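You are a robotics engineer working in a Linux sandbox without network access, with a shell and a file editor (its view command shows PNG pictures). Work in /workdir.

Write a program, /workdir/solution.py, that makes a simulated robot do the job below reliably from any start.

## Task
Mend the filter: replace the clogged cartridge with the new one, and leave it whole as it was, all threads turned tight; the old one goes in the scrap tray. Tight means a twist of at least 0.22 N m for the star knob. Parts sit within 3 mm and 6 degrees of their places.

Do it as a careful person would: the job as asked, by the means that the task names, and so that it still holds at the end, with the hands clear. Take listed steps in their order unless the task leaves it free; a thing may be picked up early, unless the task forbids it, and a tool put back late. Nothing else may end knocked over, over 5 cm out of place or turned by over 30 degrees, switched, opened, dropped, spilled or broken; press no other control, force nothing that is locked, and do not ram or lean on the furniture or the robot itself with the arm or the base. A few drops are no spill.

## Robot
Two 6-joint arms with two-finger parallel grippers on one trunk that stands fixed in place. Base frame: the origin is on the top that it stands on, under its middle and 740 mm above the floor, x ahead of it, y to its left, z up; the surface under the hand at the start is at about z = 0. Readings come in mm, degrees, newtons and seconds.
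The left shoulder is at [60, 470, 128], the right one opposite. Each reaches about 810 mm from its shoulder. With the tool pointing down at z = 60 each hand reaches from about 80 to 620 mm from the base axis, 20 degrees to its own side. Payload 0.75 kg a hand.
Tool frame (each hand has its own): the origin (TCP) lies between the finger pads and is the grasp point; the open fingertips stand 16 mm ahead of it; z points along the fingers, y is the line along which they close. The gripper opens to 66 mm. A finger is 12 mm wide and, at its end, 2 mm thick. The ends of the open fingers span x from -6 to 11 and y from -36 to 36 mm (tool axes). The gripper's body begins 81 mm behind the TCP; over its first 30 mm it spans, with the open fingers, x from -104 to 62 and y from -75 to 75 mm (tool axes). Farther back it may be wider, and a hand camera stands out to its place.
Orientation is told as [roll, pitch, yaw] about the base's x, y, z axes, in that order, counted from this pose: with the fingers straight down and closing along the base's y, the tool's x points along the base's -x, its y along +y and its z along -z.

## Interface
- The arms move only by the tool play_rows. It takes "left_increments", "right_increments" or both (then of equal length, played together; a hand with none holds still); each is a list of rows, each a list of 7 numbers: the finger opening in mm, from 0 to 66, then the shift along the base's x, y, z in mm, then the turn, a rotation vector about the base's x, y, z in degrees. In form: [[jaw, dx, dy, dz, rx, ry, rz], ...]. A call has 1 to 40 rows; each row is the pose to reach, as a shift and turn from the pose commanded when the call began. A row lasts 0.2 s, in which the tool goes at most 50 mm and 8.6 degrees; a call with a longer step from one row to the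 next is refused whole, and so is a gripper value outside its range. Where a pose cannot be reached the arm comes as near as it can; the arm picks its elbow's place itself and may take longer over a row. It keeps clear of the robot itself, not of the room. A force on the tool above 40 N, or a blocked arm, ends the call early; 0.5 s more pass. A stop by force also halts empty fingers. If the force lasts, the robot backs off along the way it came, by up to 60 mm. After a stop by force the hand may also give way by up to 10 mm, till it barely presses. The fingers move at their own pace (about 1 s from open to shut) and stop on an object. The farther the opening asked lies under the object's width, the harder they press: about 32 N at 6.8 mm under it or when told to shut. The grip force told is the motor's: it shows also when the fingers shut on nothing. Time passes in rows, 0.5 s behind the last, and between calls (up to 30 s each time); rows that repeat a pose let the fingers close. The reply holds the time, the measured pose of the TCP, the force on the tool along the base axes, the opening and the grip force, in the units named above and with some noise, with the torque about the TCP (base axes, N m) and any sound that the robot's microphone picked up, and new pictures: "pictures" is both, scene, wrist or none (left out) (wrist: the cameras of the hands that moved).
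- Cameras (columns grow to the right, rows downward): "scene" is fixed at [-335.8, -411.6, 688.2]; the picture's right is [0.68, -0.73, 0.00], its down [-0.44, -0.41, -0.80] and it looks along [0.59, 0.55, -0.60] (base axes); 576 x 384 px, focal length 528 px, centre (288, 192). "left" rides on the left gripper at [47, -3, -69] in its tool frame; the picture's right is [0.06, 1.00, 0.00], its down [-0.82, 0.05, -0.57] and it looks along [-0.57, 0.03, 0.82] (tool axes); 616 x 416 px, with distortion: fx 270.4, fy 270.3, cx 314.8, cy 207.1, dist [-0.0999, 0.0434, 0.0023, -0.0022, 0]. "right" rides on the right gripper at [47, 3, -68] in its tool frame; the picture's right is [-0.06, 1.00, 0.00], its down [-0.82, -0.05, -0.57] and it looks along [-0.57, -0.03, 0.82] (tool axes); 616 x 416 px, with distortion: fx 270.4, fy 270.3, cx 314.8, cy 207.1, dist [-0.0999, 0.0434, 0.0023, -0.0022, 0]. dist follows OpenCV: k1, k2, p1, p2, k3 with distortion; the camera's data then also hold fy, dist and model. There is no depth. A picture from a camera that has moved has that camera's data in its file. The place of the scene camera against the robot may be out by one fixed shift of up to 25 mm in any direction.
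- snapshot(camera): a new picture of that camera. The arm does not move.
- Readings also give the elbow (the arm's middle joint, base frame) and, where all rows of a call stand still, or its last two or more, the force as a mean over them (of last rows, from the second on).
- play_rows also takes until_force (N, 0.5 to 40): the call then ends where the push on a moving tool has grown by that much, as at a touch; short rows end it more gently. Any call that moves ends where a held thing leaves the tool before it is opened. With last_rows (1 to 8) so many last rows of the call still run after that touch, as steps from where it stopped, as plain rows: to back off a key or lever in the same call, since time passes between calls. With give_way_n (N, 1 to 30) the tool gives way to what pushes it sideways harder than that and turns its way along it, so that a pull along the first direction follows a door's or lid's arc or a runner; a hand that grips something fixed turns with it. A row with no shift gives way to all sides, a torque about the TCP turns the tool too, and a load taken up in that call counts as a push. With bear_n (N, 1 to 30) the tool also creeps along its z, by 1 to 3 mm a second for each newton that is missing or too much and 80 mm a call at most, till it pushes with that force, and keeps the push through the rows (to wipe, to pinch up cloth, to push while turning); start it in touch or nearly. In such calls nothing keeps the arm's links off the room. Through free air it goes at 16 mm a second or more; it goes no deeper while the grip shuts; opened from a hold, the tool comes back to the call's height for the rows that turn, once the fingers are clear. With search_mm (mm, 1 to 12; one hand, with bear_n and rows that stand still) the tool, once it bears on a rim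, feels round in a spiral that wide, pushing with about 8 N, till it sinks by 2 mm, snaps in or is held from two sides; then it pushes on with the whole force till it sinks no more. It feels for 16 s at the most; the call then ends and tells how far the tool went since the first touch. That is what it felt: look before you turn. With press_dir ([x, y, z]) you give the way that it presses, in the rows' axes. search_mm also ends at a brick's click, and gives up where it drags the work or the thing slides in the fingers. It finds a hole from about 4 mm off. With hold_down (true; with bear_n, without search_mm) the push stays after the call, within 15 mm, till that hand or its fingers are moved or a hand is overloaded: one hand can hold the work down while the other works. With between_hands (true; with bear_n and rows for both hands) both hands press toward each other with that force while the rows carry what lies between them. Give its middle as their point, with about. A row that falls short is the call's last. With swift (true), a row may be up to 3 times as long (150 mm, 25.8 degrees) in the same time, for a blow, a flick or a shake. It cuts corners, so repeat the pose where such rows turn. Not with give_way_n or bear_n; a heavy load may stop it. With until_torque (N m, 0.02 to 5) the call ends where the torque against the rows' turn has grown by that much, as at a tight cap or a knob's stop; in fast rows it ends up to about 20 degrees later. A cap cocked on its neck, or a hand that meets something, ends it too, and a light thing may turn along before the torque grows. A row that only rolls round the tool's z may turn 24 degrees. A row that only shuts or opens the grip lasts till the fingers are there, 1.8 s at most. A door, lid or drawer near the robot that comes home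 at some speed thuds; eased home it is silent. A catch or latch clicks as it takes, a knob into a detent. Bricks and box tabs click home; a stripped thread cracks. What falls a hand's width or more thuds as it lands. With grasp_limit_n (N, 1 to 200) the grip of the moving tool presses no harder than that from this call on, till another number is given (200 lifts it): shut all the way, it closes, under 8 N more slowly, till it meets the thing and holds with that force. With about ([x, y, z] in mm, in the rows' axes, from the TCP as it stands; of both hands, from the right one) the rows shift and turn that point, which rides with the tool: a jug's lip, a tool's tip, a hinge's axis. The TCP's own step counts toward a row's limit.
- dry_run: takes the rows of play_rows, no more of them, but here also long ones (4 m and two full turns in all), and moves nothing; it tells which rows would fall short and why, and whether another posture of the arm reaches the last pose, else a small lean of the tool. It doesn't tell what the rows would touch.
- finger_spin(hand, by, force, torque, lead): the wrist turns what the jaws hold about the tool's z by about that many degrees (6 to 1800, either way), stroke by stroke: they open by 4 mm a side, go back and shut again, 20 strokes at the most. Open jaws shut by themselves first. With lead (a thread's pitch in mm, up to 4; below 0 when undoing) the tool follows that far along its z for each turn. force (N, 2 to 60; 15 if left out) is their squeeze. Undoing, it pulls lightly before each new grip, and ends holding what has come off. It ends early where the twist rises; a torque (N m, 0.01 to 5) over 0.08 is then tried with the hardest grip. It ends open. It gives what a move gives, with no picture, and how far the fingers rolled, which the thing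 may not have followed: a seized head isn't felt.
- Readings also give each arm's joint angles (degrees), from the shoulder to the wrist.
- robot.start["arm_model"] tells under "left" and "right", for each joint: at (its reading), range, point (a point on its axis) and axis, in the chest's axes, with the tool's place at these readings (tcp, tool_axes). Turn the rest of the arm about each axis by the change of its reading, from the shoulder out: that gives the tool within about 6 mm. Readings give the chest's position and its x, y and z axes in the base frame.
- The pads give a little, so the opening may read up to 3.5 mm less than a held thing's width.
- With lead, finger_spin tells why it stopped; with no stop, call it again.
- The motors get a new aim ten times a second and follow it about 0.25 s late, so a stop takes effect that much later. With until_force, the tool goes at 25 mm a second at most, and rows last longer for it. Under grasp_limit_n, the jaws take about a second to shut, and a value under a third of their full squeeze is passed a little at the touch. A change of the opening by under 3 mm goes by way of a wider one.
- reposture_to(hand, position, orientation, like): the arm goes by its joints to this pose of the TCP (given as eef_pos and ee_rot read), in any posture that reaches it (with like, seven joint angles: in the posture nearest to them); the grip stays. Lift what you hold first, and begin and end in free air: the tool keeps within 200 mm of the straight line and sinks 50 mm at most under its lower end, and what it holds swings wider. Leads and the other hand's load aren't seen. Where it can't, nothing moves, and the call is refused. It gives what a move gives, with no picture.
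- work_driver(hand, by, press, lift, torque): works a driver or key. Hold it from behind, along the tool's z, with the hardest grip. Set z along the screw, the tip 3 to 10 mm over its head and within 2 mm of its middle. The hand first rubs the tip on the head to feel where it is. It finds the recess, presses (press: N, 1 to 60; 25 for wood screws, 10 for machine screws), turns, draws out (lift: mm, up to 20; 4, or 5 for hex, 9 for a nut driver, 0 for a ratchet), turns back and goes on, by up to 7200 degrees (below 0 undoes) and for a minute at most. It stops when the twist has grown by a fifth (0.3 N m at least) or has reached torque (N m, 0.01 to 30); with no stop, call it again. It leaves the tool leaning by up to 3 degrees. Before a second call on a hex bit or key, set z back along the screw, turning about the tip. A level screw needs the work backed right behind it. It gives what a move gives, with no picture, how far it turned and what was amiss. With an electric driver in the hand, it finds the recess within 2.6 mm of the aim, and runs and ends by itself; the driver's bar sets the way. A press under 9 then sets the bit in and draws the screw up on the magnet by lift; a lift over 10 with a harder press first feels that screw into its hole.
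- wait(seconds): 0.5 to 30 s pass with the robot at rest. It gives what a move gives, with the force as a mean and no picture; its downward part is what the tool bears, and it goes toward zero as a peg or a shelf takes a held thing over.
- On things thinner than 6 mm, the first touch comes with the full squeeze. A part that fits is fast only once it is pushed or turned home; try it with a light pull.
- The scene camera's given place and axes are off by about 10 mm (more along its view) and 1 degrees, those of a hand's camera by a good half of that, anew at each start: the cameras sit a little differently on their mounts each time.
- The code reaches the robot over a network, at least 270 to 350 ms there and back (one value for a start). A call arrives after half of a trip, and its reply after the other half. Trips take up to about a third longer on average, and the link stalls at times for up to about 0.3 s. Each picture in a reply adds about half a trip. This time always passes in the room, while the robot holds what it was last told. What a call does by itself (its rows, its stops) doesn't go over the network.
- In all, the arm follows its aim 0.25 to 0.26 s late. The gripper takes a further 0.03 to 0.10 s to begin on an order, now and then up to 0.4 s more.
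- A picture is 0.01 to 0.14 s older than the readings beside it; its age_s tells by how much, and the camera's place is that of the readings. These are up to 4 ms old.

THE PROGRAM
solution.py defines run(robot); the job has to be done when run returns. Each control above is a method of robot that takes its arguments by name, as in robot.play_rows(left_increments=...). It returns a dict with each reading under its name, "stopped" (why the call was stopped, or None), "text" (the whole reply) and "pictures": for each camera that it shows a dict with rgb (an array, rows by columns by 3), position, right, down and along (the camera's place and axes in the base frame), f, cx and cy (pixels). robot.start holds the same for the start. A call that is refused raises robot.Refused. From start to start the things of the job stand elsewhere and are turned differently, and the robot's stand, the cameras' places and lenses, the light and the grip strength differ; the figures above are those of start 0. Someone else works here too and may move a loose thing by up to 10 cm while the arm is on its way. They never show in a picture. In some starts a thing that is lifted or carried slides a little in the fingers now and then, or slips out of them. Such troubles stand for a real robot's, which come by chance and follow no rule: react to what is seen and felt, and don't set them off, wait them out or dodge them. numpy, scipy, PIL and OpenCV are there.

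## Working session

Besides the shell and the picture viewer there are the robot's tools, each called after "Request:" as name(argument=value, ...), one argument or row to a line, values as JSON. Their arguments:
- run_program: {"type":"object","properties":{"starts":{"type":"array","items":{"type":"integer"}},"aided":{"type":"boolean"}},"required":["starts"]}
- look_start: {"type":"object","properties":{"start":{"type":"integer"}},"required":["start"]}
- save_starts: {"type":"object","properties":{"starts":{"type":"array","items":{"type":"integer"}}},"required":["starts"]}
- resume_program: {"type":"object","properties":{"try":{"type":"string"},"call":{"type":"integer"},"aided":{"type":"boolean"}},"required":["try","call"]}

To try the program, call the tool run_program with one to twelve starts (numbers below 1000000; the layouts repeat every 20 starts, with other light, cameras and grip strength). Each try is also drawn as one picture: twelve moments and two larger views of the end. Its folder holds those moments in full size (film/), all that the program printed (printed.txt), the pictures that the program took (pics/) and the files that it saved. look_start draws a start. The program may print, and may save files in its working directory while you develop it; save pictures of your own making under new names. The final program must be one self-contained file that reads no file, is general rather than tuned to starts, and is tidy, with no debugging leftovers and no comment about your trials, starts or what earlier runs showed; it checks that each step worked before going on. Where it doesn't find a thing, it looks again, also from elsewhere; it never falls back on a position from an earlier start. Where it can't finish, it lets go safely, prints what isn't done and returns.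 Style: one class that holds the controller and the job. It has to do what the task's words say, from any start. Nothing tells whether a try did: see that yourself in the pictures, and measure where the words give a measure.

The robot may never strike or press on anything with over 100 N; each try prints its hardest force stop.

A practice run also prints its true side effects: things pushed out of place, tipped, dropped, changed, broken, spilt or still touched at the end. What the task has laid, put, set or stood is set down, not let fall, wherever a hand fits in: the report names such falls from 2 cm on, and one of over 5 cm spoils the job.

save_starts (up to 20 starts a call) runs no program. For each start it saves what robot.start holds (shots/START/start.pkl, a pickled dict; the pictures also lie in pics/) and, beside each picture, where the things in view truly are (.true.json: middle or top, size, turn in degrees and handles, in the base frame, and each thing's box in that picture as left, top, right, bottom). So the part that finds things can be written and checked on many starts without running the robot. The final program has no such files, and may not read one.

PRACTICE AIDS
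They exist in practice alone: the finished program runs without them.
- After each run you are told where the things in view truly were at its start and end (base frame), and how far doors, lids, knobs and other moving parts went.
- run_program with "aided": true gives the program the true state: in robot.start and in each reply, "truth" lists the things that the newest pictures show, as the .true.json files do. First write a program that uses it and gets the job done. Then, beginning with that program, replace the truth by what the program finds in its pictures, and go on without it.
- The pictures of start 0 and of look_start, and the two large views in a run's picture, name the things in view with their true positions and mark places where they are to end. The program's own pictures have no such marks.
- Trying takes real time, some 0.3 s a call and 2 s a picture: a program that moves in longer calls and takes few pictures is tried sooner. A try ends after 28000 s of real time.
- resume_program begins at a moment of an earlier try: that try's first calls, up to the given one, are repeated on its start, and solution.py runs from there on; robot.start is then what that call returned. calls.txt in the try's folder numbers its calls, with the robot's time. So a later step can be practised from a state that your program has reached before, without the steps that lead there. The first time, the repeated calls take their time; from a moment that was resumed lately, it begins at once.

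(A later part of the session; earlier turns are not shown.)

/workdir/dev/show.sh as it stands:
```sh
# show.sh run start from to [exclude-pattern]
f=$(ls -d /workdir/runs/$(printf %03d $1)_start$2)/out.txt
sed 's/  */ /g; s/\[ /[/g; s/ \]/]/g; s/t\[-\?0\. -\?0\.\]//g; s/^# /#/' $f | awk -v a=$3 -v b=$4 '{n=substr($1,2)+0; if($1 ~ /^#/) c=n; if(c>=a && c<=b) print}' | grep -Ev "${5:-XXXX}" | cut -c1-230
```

Request:
run_program(
  starts=[0,4,3],
  aided=true,
)

```text
start 0: the program ran to its end; ended at 417 s after 189 calls; force stops 0; side effects: none; picture: runs/014_start0/film.png
truly, at the start (base frame, mm): new cartridge middle [225.0, -269.0, 45.0], turned -105.0 degrees; filter cover middle [240.0, -50.0, 110.0], turned -90.0 degrees; star knob middle [240.0, -50.0, 157.0], turned -90.0 degrees; filter scrap top [150.0, 224.0, 4.0], turned -55.0 degrees; oil filter bowl middle [240.0, -50.0, 78.0], turned -90.0 degrees; scrap tray middle [150.0, 224.0, 18.0], turned -55.0 degrees; oil filter leaflet middle [535.0, -46.0, 133.0], turned -102.0 degrees
truly, at the end (base frame, mm): new cartridge middle [225.0, -269.0, 45.0], turned -105.0 degrees; filter cover middle [286.0, -532.0, 33.0], turned -175.0 degrees; star knob middle [343.0, -438.0, 15.0], turned -143.0 degrees; clogged cartridge middle [240.0, -50.0, 67.0], turned -90.0 degrees; filter scrap top [150.0, 224.0, 4.0], turned -55.0 degrees; scrap tray middle [150.0, 224.0, 18.0], turned -55.0 degrees
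Done: take off the knob
Done: take off the cover
Stopped: the clogged cartridge is not to be found. Not done: put the clogged cartridge in the tray, fit the new cartridge, refit the cover, tighten the knob.
clock 416.9 calls 190 cpu 47

start 4: the program ran to its end; ended at 795 s after 377 calls; force stops 0; side effects: none; picture: runs/014_start4/film.png
truly, at the start (base frame, mm): new cartridge middle [169.0, 330.0, 45.0], turned -138.0 degrees; filter cover middle [160.0, 50.0, 110.0], turned 90.0 degrees; star knob middle [160.0, 50.0, 157.0], turned 90.0 degrees; filter scrap top [55.0, -192.0, 4.0], turned 117.0 degrees; oil filter bowl middle [160.0, 50.0, 78.0], turned 90.0 degrees
truly, at the end (base frame, mm): filter cover middle [160.0, 50.0, 110.0], turned 90.0 degrees; star knob middle [160.0, 50.0, 157.0], turned 34.0 degrees; clogged cartridge middle [55.0, -192.0, 49.0], turned 102.0 degrees; filter scrap top [55.0, -192.0, 4.0], turned 117.0 degrees
Done: take off the knob
Done: take off the cover
Done: put the clogged cartridge in the tray
Done: fit the new cartridge
Done: refit the cover
Done: tighten the knob
clock 795.3 calls 378 cpu 79

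start 3: the program ran to its end; ended at 795 s after 345 calls; force stops 0; side effects: none; picture: runs/014_start3/film.png
truly, at the start (base frame, mm): new cartridge middle [213.0, -242.0, 45.0], turned -124.0 degrees; filter cover middle [190.0, 0.0, 110.0], turned -90.0 degrees; star knob middle [190.0, 0.0, 157.0], turned -90.0 degrees; filter scrap top [289.0, 230.0, 4.0], turned -88.0 degrees; oil filter bowl middle [190.0, 0.0, 78.0], turned -90.0 degrees; scrap tray middle [289.0, 230.0, 18.0], turned -88.0 degrees; oil filter leaflet middle [514.0, -86.0, 133.0], turned -92.0 degrees
truly, at the end (base frame, mm): new cartridge middle [190.0, -1.0, 67.0], turned -106.0 degrees; filter cover middle [189.0, -1.0, 110.0], turned -90.0 degrees; star knob middle [261.0, -547.0, 17.0], turned 77.0 degrees; clogged cartridge middle [289.0, 228.0, 49.0], turned -62.0 degrees; filter scrap top [289.0, 230.0, 4.0], turned -88.0 degrees; scrap tray middle [289.0, 230.0, 18.0], turned -88.0 degrees
Done: take off the knob
cover: it does not come down where it should
cover: it does not come down where it should
Done: take off the cover
Done: put the clogged cartridge in the tray
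Done: fit the new cartridge
Done: refit the cover
Stopped: the knob is not to be found. Not done: tighten the knob.
clock 795.0 calls 346 cpu 91
```

```bash
cd /workdir/dev; sh show.sh 14 4 108 380 'rest|persist|set_jaws|align|close_on|roll\(left,240' | awk '!/ go\(/ || /,(5|8|10)\) /' | sed 's/go(\([a-z]*\),\(\[[^]]*\]\)[^>]*>/go \2/' | cut -c1-190
```

```text
#109 255s check_hold(left) -> [335.6 393.3 20.5]t[-0.3 0.2]b-17 TRUE [320. 396. 34.] sc 0.63 hold [-0. -0.3 26.7]t[-0.2 -0.4]b-179 F[0.4 0.7 2.]
#113 263s let_go(left,knob)
#114 264s ease(left) -> [335.2 394.4 28.]t[-0.1 -0.4]b165 F[-3. 0.4 -0.8] Tz -0.06 w 36.9
#118 271s park(left,cover)
#118 271s pick_up(left,cover)
#118 271s in_filter(left,cover)
#118 271s find(left,filter,filter)
#121 280s search(filter,[169.8 49.6 0.]b180,120) -> (0.75,[169.7 49.5 0.3]t[-0.1 -0.2]b-0) TRUE [160. 50. 78.]
#121 280s search(filter,[169.8 49.6 0.]b180,120) -> (0.13,[169.8 49.9 -0.2]t[-0.1 0.4]b180) TRUE [160. 50. 78.]
#121 280s search(cover,[169.6 49.2 77.3]t[-0.1 -0.2]b-0,10) -> (0.78,[169.6 49.2 77.5]t[-0.1 -0.2]b-0) TRUE [160. 50. 110.]
#121 280s locate_rod((new cartridge,cover)) -> 0.69 [169.8 49.4 0.]b-0 TRUE [160. 50. 78.]
#121 280s approach(left,cover)
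#123 284s search(cover,[169.6 49.2 77.5]t[-0.1 -0.2]b-0,10) -> (0.71,[170. 48.8 77.2]t[-0.2 -0.3]b0) TRUE [160. 50. 110.]
#125 287s search(cover,[170. 48.8 77.2]t[-0.2 -0.3]b0,10) -> (0.60,[170.5 48.7 77.7]t[-0.2 -0.2]b-4) TRUE [160. 50. 110.]
#126 290s lift(left)
#127 295s go [171. 48.5 233.3] [170.1 47.5 233.]t[-0.2 0.1]b104 F[-1.3 6.6 -3.5] Tz 0.00 w 38.4
#128 295s check_hold(left) -> [170.3 47.4 167.2]t[-0.2 0.]b-76 TRUE [161. 48. 200.] sc 0.59 hold [-0.1 0. 65.7]t[0.1 0.1]b180 F[-1.3 6.6 -3.5]
#129 295s search(new cartridge,[173.1 333.1 0.]t[0.2 0.1]b1,125) -> (0.69,[173. 333.2 -0.5]t[0.2 0.1]b2) TRUE [169. 330. 45.]
#129 295s free_spot(left) -> [334.2 546. 0.]b0
#131 307s set_down(left,[334.2 546. 0.]b0)
#133 311s check_hold(left) -> [333.9 545.3 18.3]t[0.3 0.2]b16 TRUE [318. 548. 48.] sc 0.58 hold [-0. -0.1 65.9]t[0.2 -0.]b180 F[-0.1 -0.3 0.]
#137 320s let_go(left,cover)
#138 322s ease(left) -> [334.4 547. 67.6]t[-0.7 -0.1]b-164 F[0.7 0.9 0.5] Tz -0.02 w 38.4
#143 333s scrap(right,clogged cartridge)
#143 333s find(right,tray)
#144 333s search(tray,[190. -260. 0.]b0,230) -> (0.49,[82.8 -211.4 -0.7]t[-0.1 0.1]b118)
#147 343s search(tray,[82.8 -211.4 0.]t[-0.1 0.1]b118,120) -> (0.51,[54.1 -194.7 -2.4]t[-0. 0.1]b117) TRUE [55. -192. 18.]
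#149 346s search(tray,[54.1 -194.7 0.]t[-0. 0.1]b117,120) -> (0.49,[54.2 -195.1 -3.5]t[-0.1 0.1]b117) TRUE [55. -192. 18.]
#149 346s pick_up(right,clogged cartridge)
#149 346s in_filter(right,clogged cartridge)
#149 346s find(right,filter,filter)
#151 352s search(filter,[169.8 49.4 0.]b-0,120) -> (0.53,[158.4 47.1 1.3]t[-0.1 0.3]b179) TRUE [160. 50. 78.]
#151 352s search(filter,[169.8 49.4 0.]b-0,120) -> (0.70,[158.4 47.1 1.4]t[-0.1 0.3]b-1) TRUE [160. 50. 78.]
#151 352s search(clogged cartridge,[158.4 47.2 23.4]t[-0.1 0.3]b-1,10) -> (0.33,[158.4 47.3 22.7]t[-0. 0.4]b1) TRUE [160. 50. 67.]
#151 352s locate_rod((clogged cartridge)) -> 0.70 [158.2 47.6 1.4]b-1 TRUE [160. 50. 78.]
#151 352s approach(right,clogged cartridge)
#153 356s search(clogged cartridge,[158.4 47.3 22.7]t[-0. 0.4]b1,10) -> (0.37,[158.3 47.2 22.4]t[-0. 0.1]b1) TRUE [160. 50. 67.]
#155 360s search(clogged cartridge,[158.3 47.2 22.4]t[-0. 0.1]b1,10) -> (0.30,[158.6 47.1 22.9]t[-0.1 0.2]b-0) TRUE [160. 50. 67.]
#158 366s lift(right)
#159 373s go [157.1 46.2 251.6] [156.3 46.2 249.5]t[-1.7 -9.5]b-100 F[-1. -8.6 -5.2] Tz -0.01 w 52.1
#160 373s check_hold(right) -> [155.8 47.1 166.2]t[0.2 0.4]b80 TRUE [158. 49. 210.] sc 0.46 hold [13.4 0.5 82.2]t[10.1 0.]b180 F[-1. -8.6 -5.2]
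#162 381s set_down(right,[54.2 -195.1 4.]b117)
#164 384s check_hold(right) -> [53.6 -196.7 50.7]t[0.1 0.4]b93 TRUE [55. -193. 97.] sc 0.50 hold [13.4 0.4 82.2]t[10.1 -0.]b179 F[-0.1 -0.3 1.7]
#172 400s let_go(right,clogged cartridge)
#173 401s ease(right) -> [54.7 -196.8 86.3]t[0.2 -10.1]b-89 F[0.2 -1.2 -1.8] Tz 0.01 w 52.1
#176 406s find(right,clogged cartridge)
#179 411s search(clogged cartridge,[54.2 -195.1 0.]b117,120) -> (0.59,[54.4 -195.3 2.2]t[-0. 0.6]b-1) TRUE [55. -192. 49.]
#179 411s find(right,tray)
#181 414s search(tray,[54.2 -195.1 0.]t[-0.1 0.1]b117,120) -> (0.46,[53.9 -195.4 -2.8]t[-0.1 0.1]b117) TRUE [55. -192. 18.]
#182 422s install(left,new cartridge)
#182 422s in_filter(left,new cartridge)
#182 422s find(left,filter,filter)
#184 428s search(filter,[158.2 47.6 0.]b-1,120) -> (0.42,[169.7 49.7 0.1]t[-0.1 -0.3]b-0) TRUE [160. 50. 78.]
#184 428s search(filter,[158.2 47.6 0.]b-1,120) -> (0.72,[169.7 49.6 -0.]t[-0.1 -0.3]b-0) TRUE [160. 50. 78.]
#184 428s search(new cartridge,[169.6 49.5 22.]t[-0.1 -0.3]b-0,10) -> (0.07,[162.5 64.5 24.9]t[0.1 -0.3]b1) TRUE [169. 330. 45.]
#184 428s locate_rod(()) -> 0.72 [169.6 49.1 -0.1]b-0 TRUE [160. 50. 78.]
#184 428s pick_up(left,new cartridge)
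#184 428s find(left,new cartridge)
#186 434s search(new cartridge,[173. 333.2 0.]t[0.2 0.1]b2,120) -> (0.68,[180.4 327.9 1.]t[0.2 -0.3]b-1) TRUE [169. 330. 45.]
#186 434s approach(left,new cartridge)
#188 438s search(new cartridge,[180.4 327.9 1.]t[0.2 -0.3]b-1,10) -> (0.66,[182.3 327.5 1.1]t[-0. -0.1]b-3) TRUE [169. 330. 45.]
#189 440s nudge(left,[182.3 327.5 124.3]b131) -> [182.1 327.6 122.8]t[-0.5 0.1]b130 F[0.5 0.2 0.9] Tz 0.04 w 66.1
#191 443s search(new cartridge,[182.3 327.5 1.1]t[-0. -0.1]b-3,10) -> (0.54,[183.1 327.7 1.1]t[-0.2 -0.2]b-3) TRUE [169. 330. 45.]
#192 445s lift(left)
#194 449s check_hold(left) -> [182.8 326.4 169.]t[-0.1 0.2]b-49 TRUE [173. 329. 213.] sc 0.67 hold [-0.3 0.2 81.4]t[0.1 0.2]b-180 F[-0.7 1.5 -4.2]
#196 454s check_hold(left) -> [170.2 49.1 167.4]t[0. -0.1]b-76 TRUE [162. 50. 213.] sc 0.40 hold [0.1 0.2 81.3]t[0.3 0.2]b-179 F[-2.5 7. -3.3]
#197 454s locate_rod(()) -> 0.57 [168.9 49.9 -0.2]b-0 TRUE [160. 50. 78.]
#197 454s slip_over_rod(left)
#199 459s nudge(left,[168.9 50.3 242.1]t[0.1 0.3]b105) -> [167.9 50.5 239.9]t[0.3 -0.]b104 F[2.3 -8.1 2.2] Tz 0.01 w 52.8
#201 462s nudge(left,[168.9 50.3 242.1]t[0.1 0.3]b105) -> [169. 50.4 244.2]t[0.5 0.5]b105 F[0.9 -3.5 -1.] Tz 0.02 w 52.8
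#203 464s check_hold(left) -> [170.2 49.1 149.]t[-0.1 0.2]b-77 TRUE [161. 50. 194.] sc 0.38 hold [0.2 0.2 81.2]t[0.3 0.2]b-178 F[1.3 -7.5 1.8]
#203 464s set_down(left,[169.6 49.5 21.8]b-0)
#205 471s check_hold(left) -> [178.2 17.3 36.3]t[-5.1 20.1]b-77 TRUE [159. 51. 77.] sc 0.29 hold [-32.6 -0.4 77.2]t[-20.4 -0.2]b-179 F[0.7 -0.6 1.2]
#209 481s let_go(left,new cartridge)
#210 482s ease(left) -> [171.6 47.1 103.2]t[4.8 -18.3]b105 F[0.1 0. 0.9] Tz -0.03 w 52.8
#213 487s in_filter(left,new cartridge)
#213 487s find(left,filter,filter)
#215 490s search(filter,[168.9 49.9 0.]b-0,120) -> (0.57,[169.4 49.1 -0.2]t[0. -0.1]b-0) TRUE [160. 50. 78.]
#215 490s search(filter,[168.9 49.9 0.]b-0,120) -> (0.64,[169.4 49.1 -0.1]t[-0. -0.3]b-0) TRUE [160. 50. 78.]
#215 490s search(new cartridge,[169.4 49. 21.9]t[-0. -0.3]b-0,10) -> (0.61,[169.4 50.2 22.]t[0.1 -0.2]b1) TRUE [160. 51. 67.]
#215 490s locate_rod((new cartridge)) -> 0.64 [169.4 48.6 -0.1]b-0 TRUE [160. 50. 78.]
#216 494s install(left,cover)
#216 494s in_filter(left,cover)
#216 494s find(left,filter,filter)
#218 495s search(filter,[169.4 48.6 0.]b-0,120) -> (0.28,[168.8 59.2 -0.5]t[-0.9 -0.2]b-0) TRUE [160. 50. 78.]
#218 495s search(filter,[169.4 48.6 0.]b-0,120) -> (0.60,[168.9 49.4 -0.5]t[0.1 -0.2]b-0) TRUE [160. 50. 78.]
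#218 495s search(cover,[169. 49.2 76.5]t[0.1 -0.2]b-0,10) -> (0.23,[166.7 59. 75.5]t[0. -0.2]b4) TRUE [318. 549. 33.]
#218 495s locate_rod((new cartridge)) -> 0.64 [168.9 48.8 -0.5]b-0 TRUE [160. 50. 78.]
#218 495s pick_up(left,cover)
#218 495s find(left,cover)
#220 504s search(cover,[334.2 546. 0.]b0,120) -> (0.69,[334.4 544.3 0.6]t[-0.2 0.4]b-5) TRUE [318. 549. 33.]
#220 504s approach(left,cover)
#223 510s search(cover,[334.4 544.3 0.6]t[-0.2 0.4]b-5,10) -> (0.67,[335.2 545.8 1.9]t[-0.4 0.6]b-4) TRUE [318. 549. 33.]
#225 513s search(cover,[335.2 545.8 1.9]t[-0.4 0.6]b-4,10) -> (0.70,[335.5 546.3 2.7]t[-0.5 0.6]b-4) TRUE [318. 549. 33.]
#226 515s nudge(left,[335.5 546.3 69.7]b-165) -> [334.8 546.9 68.5]t[0.2 -0.5]b-165 F[1.4 -0.2 0.6] Tz 0.05 w 66.1
#227 517s lift(left)
#229 521s check_hold(left) -> [336.4 547.1 168.6]t[-1.1 0.3]b15 TRUE [322. 551. 198.] sc 0.48 hold [-1.3 -1.1 65.5]t[-0.8 -1.]b180 F[-0.2 0.6 -4.6]
#231 530s check_hold(left) -> [170.7 49.6 167.6]t[0.1 -0.2]b-75 TRUE [162. 50. 200.] sc 0.58 hold [-1.2 -1.1 65.6]t[-0.7 -1.1]b180 F[-1.7 6.9 -4.7]
#232 530s locate_rod((new cartridge)) -> 0.31 [169.2 49.8 -0.4]b-0 TRUE [160. 50. 78.]
#232 530s slip_over_rod(left)
#235 538s nudge(left,[168.9 50.1 183.7]t[-0.9 -0.9]b105) -> [169.4 50.6 183.3]t[-1.3 -0.8]b104 F[1.7 -4.5 -0.9] Tz -0.02 w 38.4
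#236 540s nudge(left,[168.9 50.1 183.7]t[-0.9 -0.9]b105) -> [168.4 50.4 183.5]t[-1. -0.8]b104 F[1.9 -4.2 -2.] Tz 0.01 w 38.4
#237 541s nudge(left,[168.9 50.1 183.7]t[-0.9 -0.9]b105) -> [168.8 49.2 183.1]t[-1.1 -0.4]b104 F[2.3 -7.7 0.] Tz 0.01 w 38.4
#238 542s nudge(left,[168.9 50.1 183.7]t[-0.9 -0.9]b105) -> [170. 50.2 183.2]t[-1.5 -0.6]b104 F[0.8 -3.4 -2.9] Tz -0.01 w 38.4
#239 544s nudge(left,[168.9 50.1 183.7]t[-0.9 -0.9]b105) -> [169.4 51. 183.3]t[-1.4 -0.8]b104 F[-0.1 -0.4 -3.] Tz -0.03 w 38.4
#241 546s check_hold(left) -> [169.3 48.8 104.8]t[0.1 0.]b-75 TRUE [159. 50. 137.] sc 0.57 hold [-1.1 -1. 65.7]t[-0.6 -1.]b180 F[0.5 -0.5 1.2]
#241 546s set_down(left,[169.2 49.3 76.6]b-0)
#243 550s check_hold(left) -> [169.5 49.3 86.3]t[0.2 -0.3]b-75 TRUE [159. 50. 119.] sc 0.52 hold [-1.1 -1.1 65.7]t[-0.6 -1.1]b180 F[-0.3 -0.5 0.6]
#246 556s let_go(left,cover)
#247 558s ease(left) -> [169.7 48.4 142.8]t[-1.2 -0.4]b104 F[0.4 -1.3 -1.] Tz -0.02 w 38.4
#250 563s in_filter(left,cover)
#250 563s find(left,filter,filter)
#252 564s search(filter,[169.2 49.8 0.]b-0,120) -> (0.73,[169.7 49.2 -0.1]t[-0.2 -0.4]b-0) TRUE [160. 50. 78.]
#252 564s search(filter,[169.2 49.8 0.]b-0,120) -> (0.12,[169.9 49.7 -0.5]t[0. 0.3]b-0) TRUE [160. 50. 78.]
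#252 564s search(cover,[169.4 48.7 76.9]t[-0.2 -0.4]b-0,10) -> (0.76,[169.3 48.6 77.1]t[-0.1 -0.2]b0) TRUE [160. 50. 110.]
#252 564s locate_rod((new cartridge,cover)) -> 0.66 [169.8 49.2 -0.4]b-0 TRUE [160. 50. 78.]
#253 569s install(left,knob)
#253 569s in_filter(left,knob)
#253 569s find(left,filter,filter)
#255 570s search(filter,[169.8 49.2 0.]b-0,120) -> (0.53,[169.6 49.4 0.3]t[-0.2 -0.3]b180) TRUE [160. 50. 78.]
#255 570s search(filter,[169.8 49.2 0.]b-0,120) -> (0.73,[169.7 49.4 0.3]t[-0.2 -0.4]b-0) TRUE [160. 50. 78.]
#255 570s search(knob,[169.1 48.5 146.3]t[-0.2 -0.4]b-0,10) -> (0.00,[157.6 67.9 146.2]b31) TRUE [319. 397. 15.]
#255 570s locate_rod((cover)) -> 0.70 [169.8 49.5 -0.1]b-0 TRUE [160. 50. 78.]
#255 570s pick_up(left,knob)
#255 570s find(left,knob)
#257 578s search(knob,[334.2 394. 0.]b0,120) -> (0.80,[334.6 391.7 -3.4]b-16) TRUE [319. 397. 15.]
#257 578s approach(left,knob)
#260 584s search(knob,[334.6 391.7 -3.4]b-16,10) -> (0.78,[333.9 394. 2.3]b-17) TRUE [319. 397. 15.]
#263 589s search(knob,[333.9 394. 2.3]b-17,10) -> (0.77,[334.5 394.5 1.9]t[0. 0.1]b43) TRUE [319. 397. 15.]
#264 592s lift(left)
#266 596s check_hold(left) -> [336.9 392.2 168.5]t[-1.3 0.5]b-16 TRUE [324. 396. 182.] sc 0.64 hold [-0.9 -0. 28.]t[-1. 0.]b180 F[1.4 0.3 -4.]
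#268 603s check_hold(left) -> [170.5 48.4 168.2]t[-0.1 -0.4]b-75 TRUE [161. 50. 184.] sc 0.63 hold [-0.7 -0. 27.9]t[-0.8 -0.]b180 F[0.2 2.4 -1.2]
#269 603s locate_rod((cover)) -> 0.49 [169.9 49.5 -0.]b-0 TRUE [160. 50. 78.]
#269 603s slip_over_rod(left)
#271 607s nudge(left,[169.9 49.9 188.9]t[0.2 -0.8]b105) -> [170.4 51.2 187.3]t[0.2 -1.2]b105 F[1.4 -3.1 -1.1] Tz 0.02 w 36.9
#272 608s nudge(left,[169.9 49.9 188.9]t[0.2 -0.8]b105) -> [169.3 50.8 187.7]t[0.4 -1.]b105 F[-0.3 -0.9 -1.2] Tz 0.01 w 36.9
#273 610s nudge(left,[169.9 49.9 188.9]t[0.2 -0.8]b105) -> [170. 49.2 187.7]t[0.2 -0.5]b105 F[0.8 -3. -0.2] Tz -0.01 w 36.9
#274 611s nudge(left,[169.9 49.9 188.9]t[0.2 -0.8]b105) -> [169.9 49.8 188.3]t[0.2 -0.6]b105 F[0.4 -2. -1.6] Tz 0.00 w 36.9
#276 613s check_hold(left) -> [170.3 49.1 151.3]t[-0.2 0.2]b-75 TRUE [160. 51. 167.] sc 0.62 hold [-0.6 -0.1 27.8]t[-0.6 -0.1]b180 F[0.2 -3.4 0.9]
#276 613s set_down(left,[170.1 49.3 150.]b-0)
#278 615s check_hold(left) -> [169.6 48.4 149.2]t[0.1 0.2]b-75 TRUE [160. 50. 165.] sc 0.61 hold [-0.6 -0.1 27.7]t[-0.8 -0.1]b180 F[0.4 -0.7 0.2]
#279 618s let_go(left,knob)
#280 619s ease(left) -> [169.6 48.6 176.9]t[0.2 -0.6]b105 F[-1. 2. -0.7] Tz 0.03 w 36.9
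#283 624s in_filter(left,knob)
#283 624s find(left,filter,filter)
#285 626s search(filter,[169.9 49.5 0.]b-0,120) -> (0.34,[169.3 49.2 -0.3]t[-0.2 -0.3]b-0) TRUE [160. 50. 78.]
#285 626s search(filter,[169.9 49.5 0.]b-0,120) -> (0.29,[169.3 49.1 -0.4]t[-0.2 -0.3]b-0) TRUE [160. 50. 78.]
#285 626s search(knob,[168.8 48.4 145.7]t[-0.2 -0.3]b-0,10) -> (0.77,[169.3 48.6 148.8]t[0. -0.1]b-15) TRUE [160. 50. 165.]
#285 626s locate_rod((cover,knob)) -> 0.57 [169.4 49.3 -0.3]b-0 TRUE [160. 50. 78.]
#285 626s tighten(left)
#285 626s approach(left,knob,120.00)
#287 637s search(knob,[169.3 48.6 148.8]t[0. -0.1]b-15,10) -> (0.81,[169.3 49. 149.4]t[0. 0.1]b45) TRUE [160. 50. 165.]
#288 639s nudge(left,[169.3 49. 211.8]b-135) -> [169.2 49.3 212.3]t[-0. -0.9]b-135 F[-0.6 5.1 -2.2] Tz -0.02 w 65.7
#290 642s search(knob,[169.3 49. 149.4]t[0. 0.1]b45,10) -> (0.81,[169.7 48.9 149.2]t[0. 0.1]b45) TRUE [160. 50. 165.]
#293 649s roll(left,-240) -> [170. 48.7 174.8]t[0.1 0.3]b-15 F[0.6 -2.4 0.2] Tz 0.06 w 36.9
#296 654s search(knob,[169.7 48.9 149.2]t[0. 0.1]b45,10) -> (0.81,[169.5 49. 148.5]b46) TRUE [160. 50. 164.]
#298 659s roll(left,-240) -> [169.3 49.1 175.1]t[0.2 0.3]b-15 F[0.6 0.5 0.] Tz 0.01 w 36.9
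#301 663s search(knob,[169.5 49. 148.5]b46,10) -> (0.78,[170.1 48.8 147.7]t[-0. 0.1]b46) TRUE [160. 50. 163.]
#303 669s roll(left,-240) -> [169.8 48.8 175.3]t[0.1 0.3]b-15 F[1.2 -3.8 -0.4] Tz 0.04 w 36.9
#306 674s search(knob,[170.1 48.8 147.7]t[-0. 0.1]b46,10) -> (0.79,[169.8 48.8 146.8]t[0. 0.1]b46) TRUE [160. 50. 162.]
#308 679s roll(left,-240) -> [169.5 48.9 175.5]t[0.2 0.3]b-15 F[1.2 -2.9 0.4] Tz 0.03 w 36.9
#311 683s search(knob,[169.8 48.8 146.8]t[0. 0.1]b46,10) -> (0.79,[169.8 48.9 146.1]b46) TRUE [160. 50. 161.]
#314 690s roll(left,-240) -> [169.1 48.9 172.2]t[0. -0.2]b-13 F[-0.9 3.1 1.5] Tz 0.00 w 36.9
#317 694s search(knob,[169.8 48.9 146.1]b46,10) -> (0.80,[169.9 48.8 145.]t[-0. 0.1]b47) TRUE [160. 50. 160.]
#319 700s roll(left,-240) -> [169.5 48.8 169.5]t[-0. -0.5]b-13 F[0.2 2. 1.9] Tz 0.03 w 36.9
#322 705s search(knob,[169.9 48.8 145.]t[-0. 0.1]b47,10) -> (0.80,[169.4 49. 144.3]t[0. 0.1]b47) TRUE [160. 50. 160.]
#324 711s roll(left,-240) -> [169.9 48.8 168.7]t[-0.1 -0.5]b-13 F[0.4 -1.9 0.] Tz -0.03 w 36.9
#327 715s search(knob,[169.4 49. 144.3]t[0. 0.1]b47,10) -> (0.80,[169.8 48.7 143.7]t[0. 0.1]b48) TRUE [160. 50. 159.]
#329 722s roll(left,-240) -> [168.9 49. 168.1]t[0. -0.7]b-13 F[-1.1 3.7 -0.5] Tz 0.04 w 36.9
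#332 726s search(knob,[169.8 48.7 143.7]t[0. 0.1]b48,10) -> (0.78,[170. 48.7 142.6]t[0. 0.1]b48) TRUE [160. 50. 158.]
#334 730s roll(left,-12) -> [170.4 49.1 167.7]t[-0.1 -0.7]b-145 F[0.5 -0.5 0.] Tz 0.02 w 37.2
#335 730s roll(left,-12) -> [170.5 48.9 167.6]t[-0.1 -0.7]b-157 F[0.7 0.2 -1.2] Tz 0.04 w 37.2
#336 732s roll(left,-12) -> [170.5 48.7 167.6]t[-0.2 -0.7]b-169 F[-0.1 -2. -0.2] Tz 0.05 w 37.2
#337 733s roll(left,-12) -> [170.7 48.6 167.5]t[-0.1 -0.6]b179 F[-0.3 0.2 0.1] Tz 0.03 w 37.2
#338 734s roll(left,-12) -> [170.6 48.5 167.5]t[-0.2 -0.6]b167 F[1. -3.6 1.3] Tz 0.05 w 37.2
#339 735s roll(left,-12) -> [170.6 48.3 167.4]t[-0.2 -0.6]b155 F[-0.9 -1.9 0.5] Tz 0.05 w 37.2
#340 736s roll(left,-12) -> [170.5 48.1 167.4]t[-0.2 -0.6]b143 F[0.1 -1.4 -0.6] Tz 0.04 w 37.2
#341 737s roll(left,-12) -> [170.3 47.9 167.2]t[-0.2 -0.5]b131 F[-0.8 -2.7 0.1] Tz 0.03 w 37.2
#342 738s roll(left,-12) -> [170.1 47.8 167.2]t[-0.3 -0.6]b119 F[0. 0.5 0.7] Tz 0.07 w 37.2
#343 739s roll(left,-12) -> [170. 47.7 167.1]t[-0.2 -0.5]b107 F[1.5 -4.2 -0.9] Tz 0.02 w 37.2
#344 740s roll(left,-12) -> [169.8 47.7 167.1]t[-0.3 -0.6]b95 F[-1.7 1.4 0.1] Tz 0.03 w 36.9
#345 741s roll(left,-12) -> [169.8 47.8 167.2]t[-0.2 -0.5]b83 F[-0.7 1.2 0.2] Tz 0.05 w 36.9
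#346 742s roll(left,-12) -> [169.6 47.8 167.2]t[-0.2 -0.6]b71 F[-0.2 1.4 -0.1] Tz 0.04 w 36.9
#347 744s roll(left,-12) -> [169.5 47.9 167.2]t[-0.2 -0.6]b59 F[-1.8 1.5 0.8] Tz -0.01 w 36.9
#348 745s roll(left,-12) -> [169.3 48. 167.2]t[-0.1 -0.6]b47 F[0.1 -0.3 2.6] Tz 0.06 w 36.9
#349 746s roll(left,-12) -> [169. 48.1 167.]t[-0.1 -0.7]b34 F[-1.5 2.5 0.6] Tz 0.02 w 36.9
#350 747s roll(left,-12) -> [169. 48.3 166.9]t[-0. -0.7]b22 F[-1.1 2.3 0.4] Tz 0.06 w 36.9
#351 748s roll(left,-12) -> [168.9 48.5 166.9]t[0. -0.7]b11 F[-1.6 1.3 0.5] Tz 0.07 w 36.9
#352 749s roll(left,-12) -> [168.6 48.6 167.]t[0.1 -0.8]b-2 F[-0.1 1.3 -0.6] Tz -0.01 w 36.9
#353 750s roll(left,-12) -> [168.6 48.8 167.]t[0. -0.9]b-14 F[-0.5 -0.4 0.1] Tz 0.03 w 36.9
#356 754s search(knob,[170. 48.7 142.6]t[0. 0.1]b48,10) -> (0.80,[169.9 48.8 141.7]t[0. 0.1]b-12) TRUE [160. 50. 157.]
#358 758s roll(left,-12) -> [169.7 48.5 166.8]t[-0. -0.6]b-145 F[0.6 -3.2 0.8] Tz 0.05 w 37.2
#359 759s roll(left,-12) -> [169.6 48.5 166.8]t[0. -0.6]b-156 F[-1. -0.3 -0.3] Tz 0.19 w 37.2
#360 760s roll(left,-12) -> [169.6 48.5 166.8]t[0. -0.7]b-167 F[-1.4 -1.3 0.2] Tz 0.37 w 37.2
#361 762s roll(left,-12) -> [169.6 48.6 166.8]t[0. -0.6]b-177 F[-0.7 -2.1 -0.2] Tz 0.62 w 37.2
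#362 763s let_go(left,knob)
#363 765s ease(left) -> [169.6 48.5 166.8]t[0. -0.7]b-178 F[-1.6 1.4 0.6] Tz 0.04 w 37.2
#366 770s in_filter(left,knob)
#366 770s find(left,filter,filter)
#368 775s search(filter,[169.4 49.3 0.]b-0,120) -> (0.54,[169.4 49.2 -0.1]t[-0.2 -0.2]b-0) TRUE [160. 50. 78.]
#368 775s search(filter,[169.4 49.3 0.]b-0,120) -> (0.27,[169.5 49.3 -0.1]t[-0.3 -0.3]b-0) TRUE [160. 50. 78.]
#368 775s search(knob,[168.9 48.7 145.9]t[-0.2 -0.2]b-0,10) -> (0.80,[169.2 49. 141.8]t[0.1 -0.1]b4) TRUE [160. 50. 157.]
#368 775s locate_rod((cover,knob)) -> 0.63 [169.5 49.3 -0.2]b-0 TRUE [160. 50. 78.]
#368 775s recover(left)
#369 779s ease(left) -> [164.7 67.4 204.7]t[0.1 0.]b104 F[-0.5 0.7 -0.9] Tz 0.04 w 66.1
#373 790s recover(right)
#374 791s ease(right) -> [282.4 -471.5 290.7]t[-0.3 0.3]b180 F[1. 0. -1.3] Tz -0.02 w 66.1
```

```bash
cd /workdir/dev; sh show.sh 14 0 152 175 'rest|persist|set_jaws|align|close_on|go\(' | cut -c1-170; echo; sh show.sh 14 3 100 190 'rest|persist|set_jaws|align|close_on|roll|find|in_filter|nudge' | sed 's/go(\([a-z]*\),\(\[[^]]*\]\)[^>]*>/go \2/' | cut -c1-190
```

```text
#154 350s search(tray,[135.5 235.4 0.]t[-0.4 -0.1]b125,120) -> (0.49,[145.3 220.7 -2.]t[-0. -0.1]b125) TRUE [150. 224. 18.]
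#156 352s search(tray,[145.3 220.7 0.]t[-0. -0.1]b125,120) -> (0.48,[145.2 220.6 -2.4]b125) TRUE [150. 224. 18.]
#156 352s pick_up(left,clogged cartridge)
#156 352s in_filter(left,clogged cartridge)
#156 352s find(left,filter,filter)
#158 358s search(filter,[225.5 -40.3 0.]b2,120) -> (0.49,[232.3 -54.6 0.8]t[-0.2 -0.3]b-0) TRUE [240. -50. 78.]
#158 358s search(filter,[225.5 -40.3 0.]b2,120) -> (0.61,[232.3 -54.6 0.9]t[-0.1 -0.3]b-0) TRUE [240. -50. 78.]
#160 362s search(filter,[232.3 -54.6 0.]t[-0.1 -0.3]b-0,120) -> (0.50,[231.8 -54.6 0.7]t[-0.1 -0.3]b-1) TRUE [240. -50. 78.]
#160 362s search(filter,[232.3 -54.6 0.]t[-0.1 -0.3]b-0,120) -> (0.63,[231.8 -54.6 0.9]t[-0.1 -0.3]b-1) TRUE [240. -50. 78.]
#160 362s search(clogged cartridge,[231.8 -54.7 22.9]t[-0.1 -0.3]b-1,10) -> (0.28,[232. -55.2 22.4]t[-0.2 -0.]b0) TRUE [240. -50. 67.]
#160 362s locate_rod(()) -> 0.62 [231.7 -55.3 0.8]b-1 TRUE [240. -50. 78.]
#160 362s find(left,clogged cartridge)
#162 365s search(clogged cartridge,[225.4 -40.5 0.]b2,120) -> (0.16,[240.6 -68.5 -0.3]t[0. 0.2]b0) TRUE [240. -50. 67.]
#163 365s search(clogged cartridge,[190. 260. 0.]b0,400) -> (0.22,[248. -25.8 0.4]t[-0. 0.1]b1) TRUE [240. -50. 67.]
#165 370s search(clogged cartridge,[237.9 -18.6 0.]b-70,200) -> (0.10,[237.2 -66.8 -0.1]t[-0. 0.2]b-1) TRUE [240. -50. 67.]
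#167 374s search(clogged cartridge,[190. 112.9 0.]b-70,200) -> (0.21,[239.6 -76.4 0.6]t[-0.1 -0.1]b6) TRUE [240. -50. 67.]
#169 378s search(clogged cartridge,[394.2 71.7 0.]b-50,200) -> (0.10,[226.2 -73.9 0.8]b-8) TRUE [240. -50. 67.]
#171 383s search(clogged cartridge,[138.7 253.9 0.]b-70,200) -> (0.22,[87.8 389.3 0.]t[0.2 -0.4]b1) TRUE [240. -50. 67.]
#173 388s search(clogged cartridge,[371.3 252. 0.]b-35,200) -> (0.06,[225. 217. -0.4]t[0.1 0.1]b2) TRUE [240. -50. 67.]
#175 392s search(clogged cartridge,[259.2 355. 0.]b-30,200) -> (0.22,[135. 427. 0.]t[0.3 0.1]b-0) TRUE [240. -50. 67.]

#101 244s search(knob,[187.6 1.5 149.1]t[0. -0.1]b-1,10) -> (0.79,[187.6 1.3 149.4]t[0. -0.1]b58) TRUE [190. 0. 165.]
#106 254s search(knob,[187.6 1.3 149.4]t[0. -0.1]b58,10) -> (0.79,[187.6 1.1 149.2]t[0. -0.2]b-2) TRUE [190. 0. 165.]
#109 262s go [187.7 1. 180.8] [187.5 1.5 181.4]t[0.3 -1.3]b-1 F[-1. -4.9 -4.] Tz -0.02 w 36.9
#109 262s lift(right)
#110 264s go [187.5 1.5 194.1] [187.5 1.9 194.4]t[0.2 -1.3]b-1 F[-2. -6.9 -3.3] Tz -0.05 w 36.9
#111 264s check_hold(right) -> [186.3 2.6 168.1]t[1.9 -1.4]b179 TRUE [190. 1. 184.] sc 0.63 hold [-1.1 -0.1 26.3]t[-1.7 -0.]b-179 F[-2. -6.9 -3.3]
#112 264s search(new cartridge,[212.3 -239.4 0.]t[0.1 0.4]b-4,125) -> (0.65,[215.8 -236.9 -0.7]t[-0. -0.1]b-4) TRUE [213. -242. 45.]
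#112 264s free_spot(right) -> [274. -549.9 0.]b0
#114 279s go [273.7 -549.7 194.3] [275.2 -550.6 195.5]t[1.2 -0.4]b160 F[-2. 1.3 -1.3] Tz 0.04 w 36.9
#115 281s go [273.7 -549.7 131.3] [273.7 -549.7 131.4]t[1.5 -0.5]b159 F[0.6 -0.2 3.1] Tz -0.04 w 36.9
#115 281s set_down(right,[274. -549.9 0.]b0)
#116 285s go [273.7 -549.7 46.3] [273.8 -549.7 46.1]t[1.5 -0.7]b160 F[1.4 -0.1 1.8] Tz 0.03 w 36.9
#117 285s check_hold(right) -> [273.8 -549.7 20.]t[0.5 -0.5]b-21 TRUE [271. -552. 34.] sc 0.63 hold [-0.8 -0. 26.2]t[-1. 0.1]b-180 F[1.4 -0.1 1.8]
#118 287s go [273.7 -549.7 42.2] [273.9 -550.8 42.1]t[0.9 -0.2]b160 F[0.6 -1.2 2.8] Tz -0.01 w 36.9
#119 289s go [273.7 -549.7 35.2] [273.4 -550.6 36.1]t[0.9 -0.2]b160 F[1.9 0. 1.6] Tz -0.04 w 36.9
#120 291s go [273.7 -549.7 28.2] [273.9 -549.8 28.6]t[0.9 -0.2]b159 F[0.9 -0.8 2.8] Tz -0.02 w 36.9
#121 293s go [273.7 -549.7 23.2] [274. -549.4 27.]t[0.8 -0.1]b159 F[-5.1 1.2 21.3] Tz 0.03 w 36.9
#121 293s let_go(right,knob)
#122 294s ease(right) -> [274.1 -549.5 27.1]t[0.7 -0.2]b160 F[0. 0.8 3.] Tz 0.03 w 36.9
#124 298s go [273.9 -550.3 67.] [274.2 -549.8 67.2]t[1. -0.2]b160 F[0.2 -0.5 -3.] Tz 0.04 w 57.9
#126 301s go [280. 470.1 290.] [280.4 469.3 291.3]t[0.1 0.]b-180 F[-3. 0.1 -2.6] Tz 0.02 w 66.0
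#126 301s park(right,cover)
#126 301s pick_up(right,cover)
#127 304s go [275. -549.9 205.] [275.4 -549.8 205.8]t[0.5 -0.2]b160 F[-0.1 -1. -3.4] Tz -0.02 w 65.9
#128 312s go [182.4 -18.2 205.] [183.4 -18.4 204.4]t[-0.2 -0.1]b-105 F[-1.8 -7.8 -2.6] Tz 0.03 w 65.9
#129 312s search(filter,[187.6 1.1 0.]b-180,120) -> (0.66,[187.4 0.9 0.4]t[-0. 0.3]b0) TRUE [190. 0. 78.]
#129 312s search(filter,[187.6 1.1 0.]b-180,120) -> (0.07,[187.5 -0.1 0.5]t[0.1 -0.4]b0) TRUE [190. 0. 78.]
#129 312s search(cover,[187.4 1.3 77.4]t[-0. 0.3]b0,10) -> (0.73,[187.3 1.3 77.4]t[0. 0.2]b0) TRUE [190. 0. 110.]
#129 312s locate_rod((new cartridge,cover)) -> 0.52 [187.5 0.5 0.4]b0 TRUE [190. 0. 78.]
#129 312s approach(right,cover)
#130 316s go [187.3 1.3 175.4] [188.1 1.5 175.1]t[0.1 -0.1]b-105 F[-1. -6.8 -1.7] Tz 0.00 w 65.9
#131 316s search(cover,[187.3 1.3 77.4]t[0. 0.2]b0,10) -> (0.73,[187.7 1.3 77.1]t[0.1 0.2]b-0) TRUE [190. 0. 110.]
#132 320s go [187.7 1.3 144.1] [187.9 1.9 142.1]t[0.1 0.2]b-105 F[0.2 0.1 3.1] Tz -0.01 w 65.9
#133 320s search(cover,[187.7 1.3 77.1]t[0.1 0.2]b-0,10) -> (0.65,[187.8 1.9 77.5]t[0. 0.1]b-4) TRUE [190. 0. 110.]
#134 322s go [187.8 1.9 144.5] [187.8 1.1 141.1]t[-0.1 0.5]b-105 F[0.1 3.8 -0.5] Tz -0.01 w 65.9
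#135 324s go [187.8 1.9 144.5] [187.9 2.9 145.3]t[-0.2 0.1]b-105 F[0.7 3.7 -1.7] Tz 0.03 w 65.9
#136 326s lift(right)
#137 331s go [187.6 3.5 237.6] [187.6 4.3 234.7]t[0.2 -0.1]b-105 F[-2.5 -9.2 -5.6] Tz -0.04 w 38.2
#138 331s check_hold(right) -> [186.9 2.5 165.]t[0.4 0.4]b75 TRUE [190. 1. 198.] sc 0.63 hold [2. 0. 69.7]t[0.6 0.1]b180 F[-2.5 -9.2 -5.6]
#139 331s search(new cartridge,[215.8 -236.9 0.]t[-0. -0.1]b-4,125) -> (0.64,[216.5 -236.5 -1.3]t[-0.1 -0.2]b-4) TRUE [213. -242. 45.]
#139 331s free_spot(right) -> [330. -549.9 0.]b0
#140 340s go [331.3 -550.2 237.7] [332. -550.7 237.1]t[-0.5 0.6]b164 F[-4.4 1.5 -4.] Tz -0.02 w 38.2
#141 342s go [331.3 -550.2 174.7] [331.9 -550.3 174.1]t[-0.6 0.2]b163 F[0.9 0.7 0.8] Tz 0.02 w 38.2
#141 342s set_down(right,[330. -549.9 0.]b0)
#142 346s go [331.3 -550.2 89.7] [333.1 -550.8 92.]t[-1.2 0.5]b163 F[2.9 -0.1 6.9] Tz 0.00 w 38.2
#143 346s check_hold(right) -> [330.4 -550. 22.9]t[1. -0.4]b-17 TRUE [328. -553. 53.] sc 0.52 hold [4.4 0. 69.1]t[2.4 0.2]b180 F[2.9 -0.1 6.9]
#144 350s go [331.5 -550.2 85.2] [335.2 -551. 89.4]t[-3.2 1.1]b164 F[6.7 -1.6 7.] Tz 0.00 w 38.2
#145 350s check_hold(right) -> [330. -549.9 20.1]t[4.5 -1.1]b-16 TRUE [330. -553. 50.] sc 0.54 hold [9.4 -0.1 68.9]t[8. -0.1]b-180 F[6.7 -1.6 7.]
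#145 350s set_down RAISED RuntimeError it does not come down where it should
#145 350s park RAISED RuntimeError it does not come down where it should
#145 350s recover(right)
#146 353s lift(right)
#147 361s go [334.8 -550.8 237.4] [334.8 -551.6 237.4]t[-3. 1.]b164 F[0. -0.6 -4.9] Tz -0.01 w 38.2
#147 361s park(right,cover)
#148 361s search(new cartridge,[216.5 -236.5 0.]t[-0.1 -0.2]b-4,125) -> (0.62,[215.9 -237.1 -0.5]t[-0.2 -0.]b-1) TRUE [213. -242. 45.]
#148 361s free_spot(right) -> [330. -549.9 0.]b0
#149 364s go [329.8 -549.8 174.6] [328.3 -549.8 173.6]t[-7.7 2.1]b164 F[4.5 -1.4 0.6] Tz 0.01 w 38.2
#149 364s set_down(right,[330. -549.9 0.]b0)
#150 368s go [329.8 -549.8 89.6] [331. -550.5 91.6]t[-8.3 2.5]b163 F[2. -0.7 6.1] Tz -0.02 w 38.2
#151 368s check_hold(right) -> [329.8 -550.3 22.7]t[0.5 -0.1]b-17 TRUE [328. -553. 52.] sc 0.57 hold [11.6 -0.1 67.9]t[9.2 0.]b-180 F[2. -0.7 6.1]
#152 372s go [330.6 -550. 84.9] [334.2 -550.6 88.5]t[-9.5 2.8]b164 F[3.7 -0.1 6.9] Tz 0.06 w 38.2
#153 374s go [330.6 -550. 77.9] [330.3 -550.2 77.7]t[-8.9 2.6]b163 F[1.4 -0.4 1.8] Tz 0.03 w 38.2
#154 376s go [330.6 -550. 70.9] [332.4 -551. 76.7]t[-9.7 3.]b163 F[-3.9 1. 16.3] Tz -0.02 w 38.2
#155 376s check_hold(right) -> [325.5 -549.2 7.9]t[7.9 -2.2]b-17 TRUE [326. -552. 38.] sc 0.54 hold [19.1 -0.1 66.5]t[18.1 -0.]b-180 F[-3.9 1. 16.3]
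#155 376s set_down RAISED RuntimeError it does not come down where it should
#155 376s park RAISED RuntimeError it does not come down where it should
#155 376s recover RAISED RuntimeError it does not come down where it should
#155 376s recover(right)
#156 379s lift(right)
#157 387s go [332.1 -551. 236.8] [332. -550.5 237.6]t[-9.6 2.8]b164 F[-0.1 1.2 -4.7] Tz 0.00 w 38.2
#157 387s park(right,cover)
#158 387s search(new cartridge,[215.9 -237.1 0.]t[-0.2 -0.]b-1,125) -> (0.62,[216.2 -236.8 -0.7]t[-0.2 -0.]b-2) TRUE [213. -242. 45.]
#158 387s free_spot(right) -> [330. -549.9 0.]b0
#159 390s go [327.3 -549.1 174.2] [326.3 -548.4 172.]t[-16.9 4.9]b163 F[4.4 -1.1 0.] Tz 0.03 w 38.2
#159 390s set_down(right,[330. -549.9 0.]b0)
#160 394s go [327.3 -549.1 89.2] [326.6 -549. 89.]t[-17.3 5.2]b164 F[0.9 -0.7 0.2] Tz -0.01 w 38.2
#161 394s check_hold(right) -> [331.6 -550.7 20.1]t[-2.5 0.8]b-16 TRUE [326. -552. 50.] sc 0.57 hold [16.8 0. 67.]t[15.6 0.1]b-180 F[0.9 -0.7 0.2]
#162 398s go [328. -549.3 85.1] [327.6 -549.4 85.]t[-15. 4.5]b163 F[-3.1 0.7 -3.6] Tz 0.05 w 38.2
#163 400s go [328. -549.3 78.1] [326.8 -549.3 76.2]t[-14.9 4.6]b163 F[0.1 0.1 1.] Tz -0.03 w 38.2
#164 401s go [328. -549.3 71.1] [328.4 -549.3 72.4]t[-15.3 4.8]b163 F[-1.2 -0.7 6.7] Tz -0.01 w 38.2
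#165 403s go [328. -549.3 66.1] [330.2 -550.3 70.9]t[-15.9 4.7]b163 F[-4. 1.5 14.1] Tz 0.01 w 38.2
#165 403s let_go(right,cover)
#166 405s ease(right) -> [330.3 -550.4 71.]t[-15.8 4.7]b163 F[0.3 0.7 3.9] Tz -0.04 w 38.2
#168 409s go [330.4 -550.3 111.] [330.6 -550.8 111.7]t[-15.9 4.7]b163 F[0.7 -0.3 -3.8] Tz -0.02 w 60.2
#170 411s ease(right) -> [331.3 -550.6 112.5]t[-15.9 4.9]b163 F[-0.1 -0.8 -0.4] Tz 0.06 w 66.0
#172 416s go [331.3 -550.6 205.] [331.2 -551.3 206.4]t[-16.2 4.8]b164 F[-0.3 -0.3 -3.2] Tz 0.01 w 66.0
#172 416s park(right,cover)
#172 416s pick_up(right,cover)
#173 419s go [286.9 -537.1 205.] [287.3 -538.1 207.1]t[-0.3 0.1]b164 F[-1.8 1.1 -1.6] Tz 0.00 w 66.0
#174 419s search(cover,[330. -549.9 0.]b0,120) -> (0.70,[332.4 -549.4 2.]t[0.1 -0.5]b0) TRUE [330. -553. 33.]
#174 419s approach(right,cover)
#175 422s go [332.4 -549.4 201.] [332.6 -550.6 201.1]t[-0.3 0.2]b164 F[-3.9 1.3 -2.] Tz 0.00 w 66.0
#176 424s go [332.4 -549.4 100.] [332.5 -549.7 99.]t[-0.2 -0.]b164 F[1. -0.1 3.] Tz 0.01 w 66.0
#177 424s search(cover,[332.4 -549.4 2.]t[0.1 -0.5]b0,10) -> (0.72,[333.2 -550.3 2.2]t[-0.2 -0.4]b0) TRUE [330. -553. 33.]
#178 428s go [333.2 -550.3 69.2] [333.4 -551. 69.3]t[-0.3 0.1]b164 F[1.5 -0.9 3.] Tz -0.05 w 66.0
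#179 428s search(cover,[333.2 -550.3 2.2]t[-0.2 -0.4]b0,10) -> (0.63,[333.2 -550.5 2.4]t[-0.3 -0.3]b-3) TRUE [330. -553. 33.]
#180 430s lift(right)
#181 434s go [333. -551.1 233.4] [332.9 -551.7 233.4]t[0.1 0.2]b164 F[0.7 -0.2 -5.2] Tz 0.03 w 38.2
#182 434s check_hold(right) -> [332.3 -551.5 167.6]t[0.9 -0.3]b-16 TRUE [331. -554. 198.] sc 0.54 hold [0.6 0.2 65.8]t[0.9 0.2]b180 F[0.7 -0.2 -5.2]
#183 434s search(new cartridge,[216.2 -236.8 0.]t[-0.2 -0.]b-2,125) -> (0.64,[217. -236.3 -1.3]t[-0.3 -0.1]b3) TRUE [213. -242. 45.]
#183 434s free_spot(right) -> [330. -549.9 0.]b0
#184 439s go [329.6 -549.7 170.8] [329.1 -549.9 169.5]t[-0.9 0.6]b164 F[1.3 -0.2 1.] Tz 0.00 w 38.2
#184 439s set_down(right,[330. -549.9 0.]b0)
#185 444s go [329.6 -549.7 85.8] [329.4 -549.5 85.3]t[-0.8 0.5]b163 F[-0.3 -0.2 0.6] Tz -0.04 w 38.2
#186 444s check_hold(right) -> [330.6 -549.7 19.6]t[-1.2 0.1]b-17 TRUE [327. -552. 50.] sc 0.55 hold [-0.2 0.4 65.7]t[-0.3 0.5]b180 F[-0.3 -0.2 0.6]
#187 447s go [330.1 -549.8 81.7] [330. -550. 82.2]t[0.5 0.6]b164 F[-4.8 2.2 -1.8] Tz -0.02 w 38.2
#188 449s go [330.1 -549.8 74.7] [330.1 -549.7 74.1]t[0.3 0.2]b164 F[0.2 -0.6 1.2] Tz -0.02 w 38.2
#189 451s go [330.1 -549.8 67.7] [330.6 -550.1 68.1]t[0.3 0.3]b163 F[0.9 -0.9 4.] Tz 0.00 w 38.2
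#190 452s go [330.1 -549.8 62.7] [331.2 -550.9 67.4]t[0.1 0.5]b164 F[-4.3 0.6 18.4] Tz 0.02 w 38.2
#190 452s let_go(right,cover)
```

```bash
cd /workdir/dev; python ov.py 14:4:151,155,160,196,203,205 14:0:160 14:3:145 14:4:241
```

```text
(no output)
```

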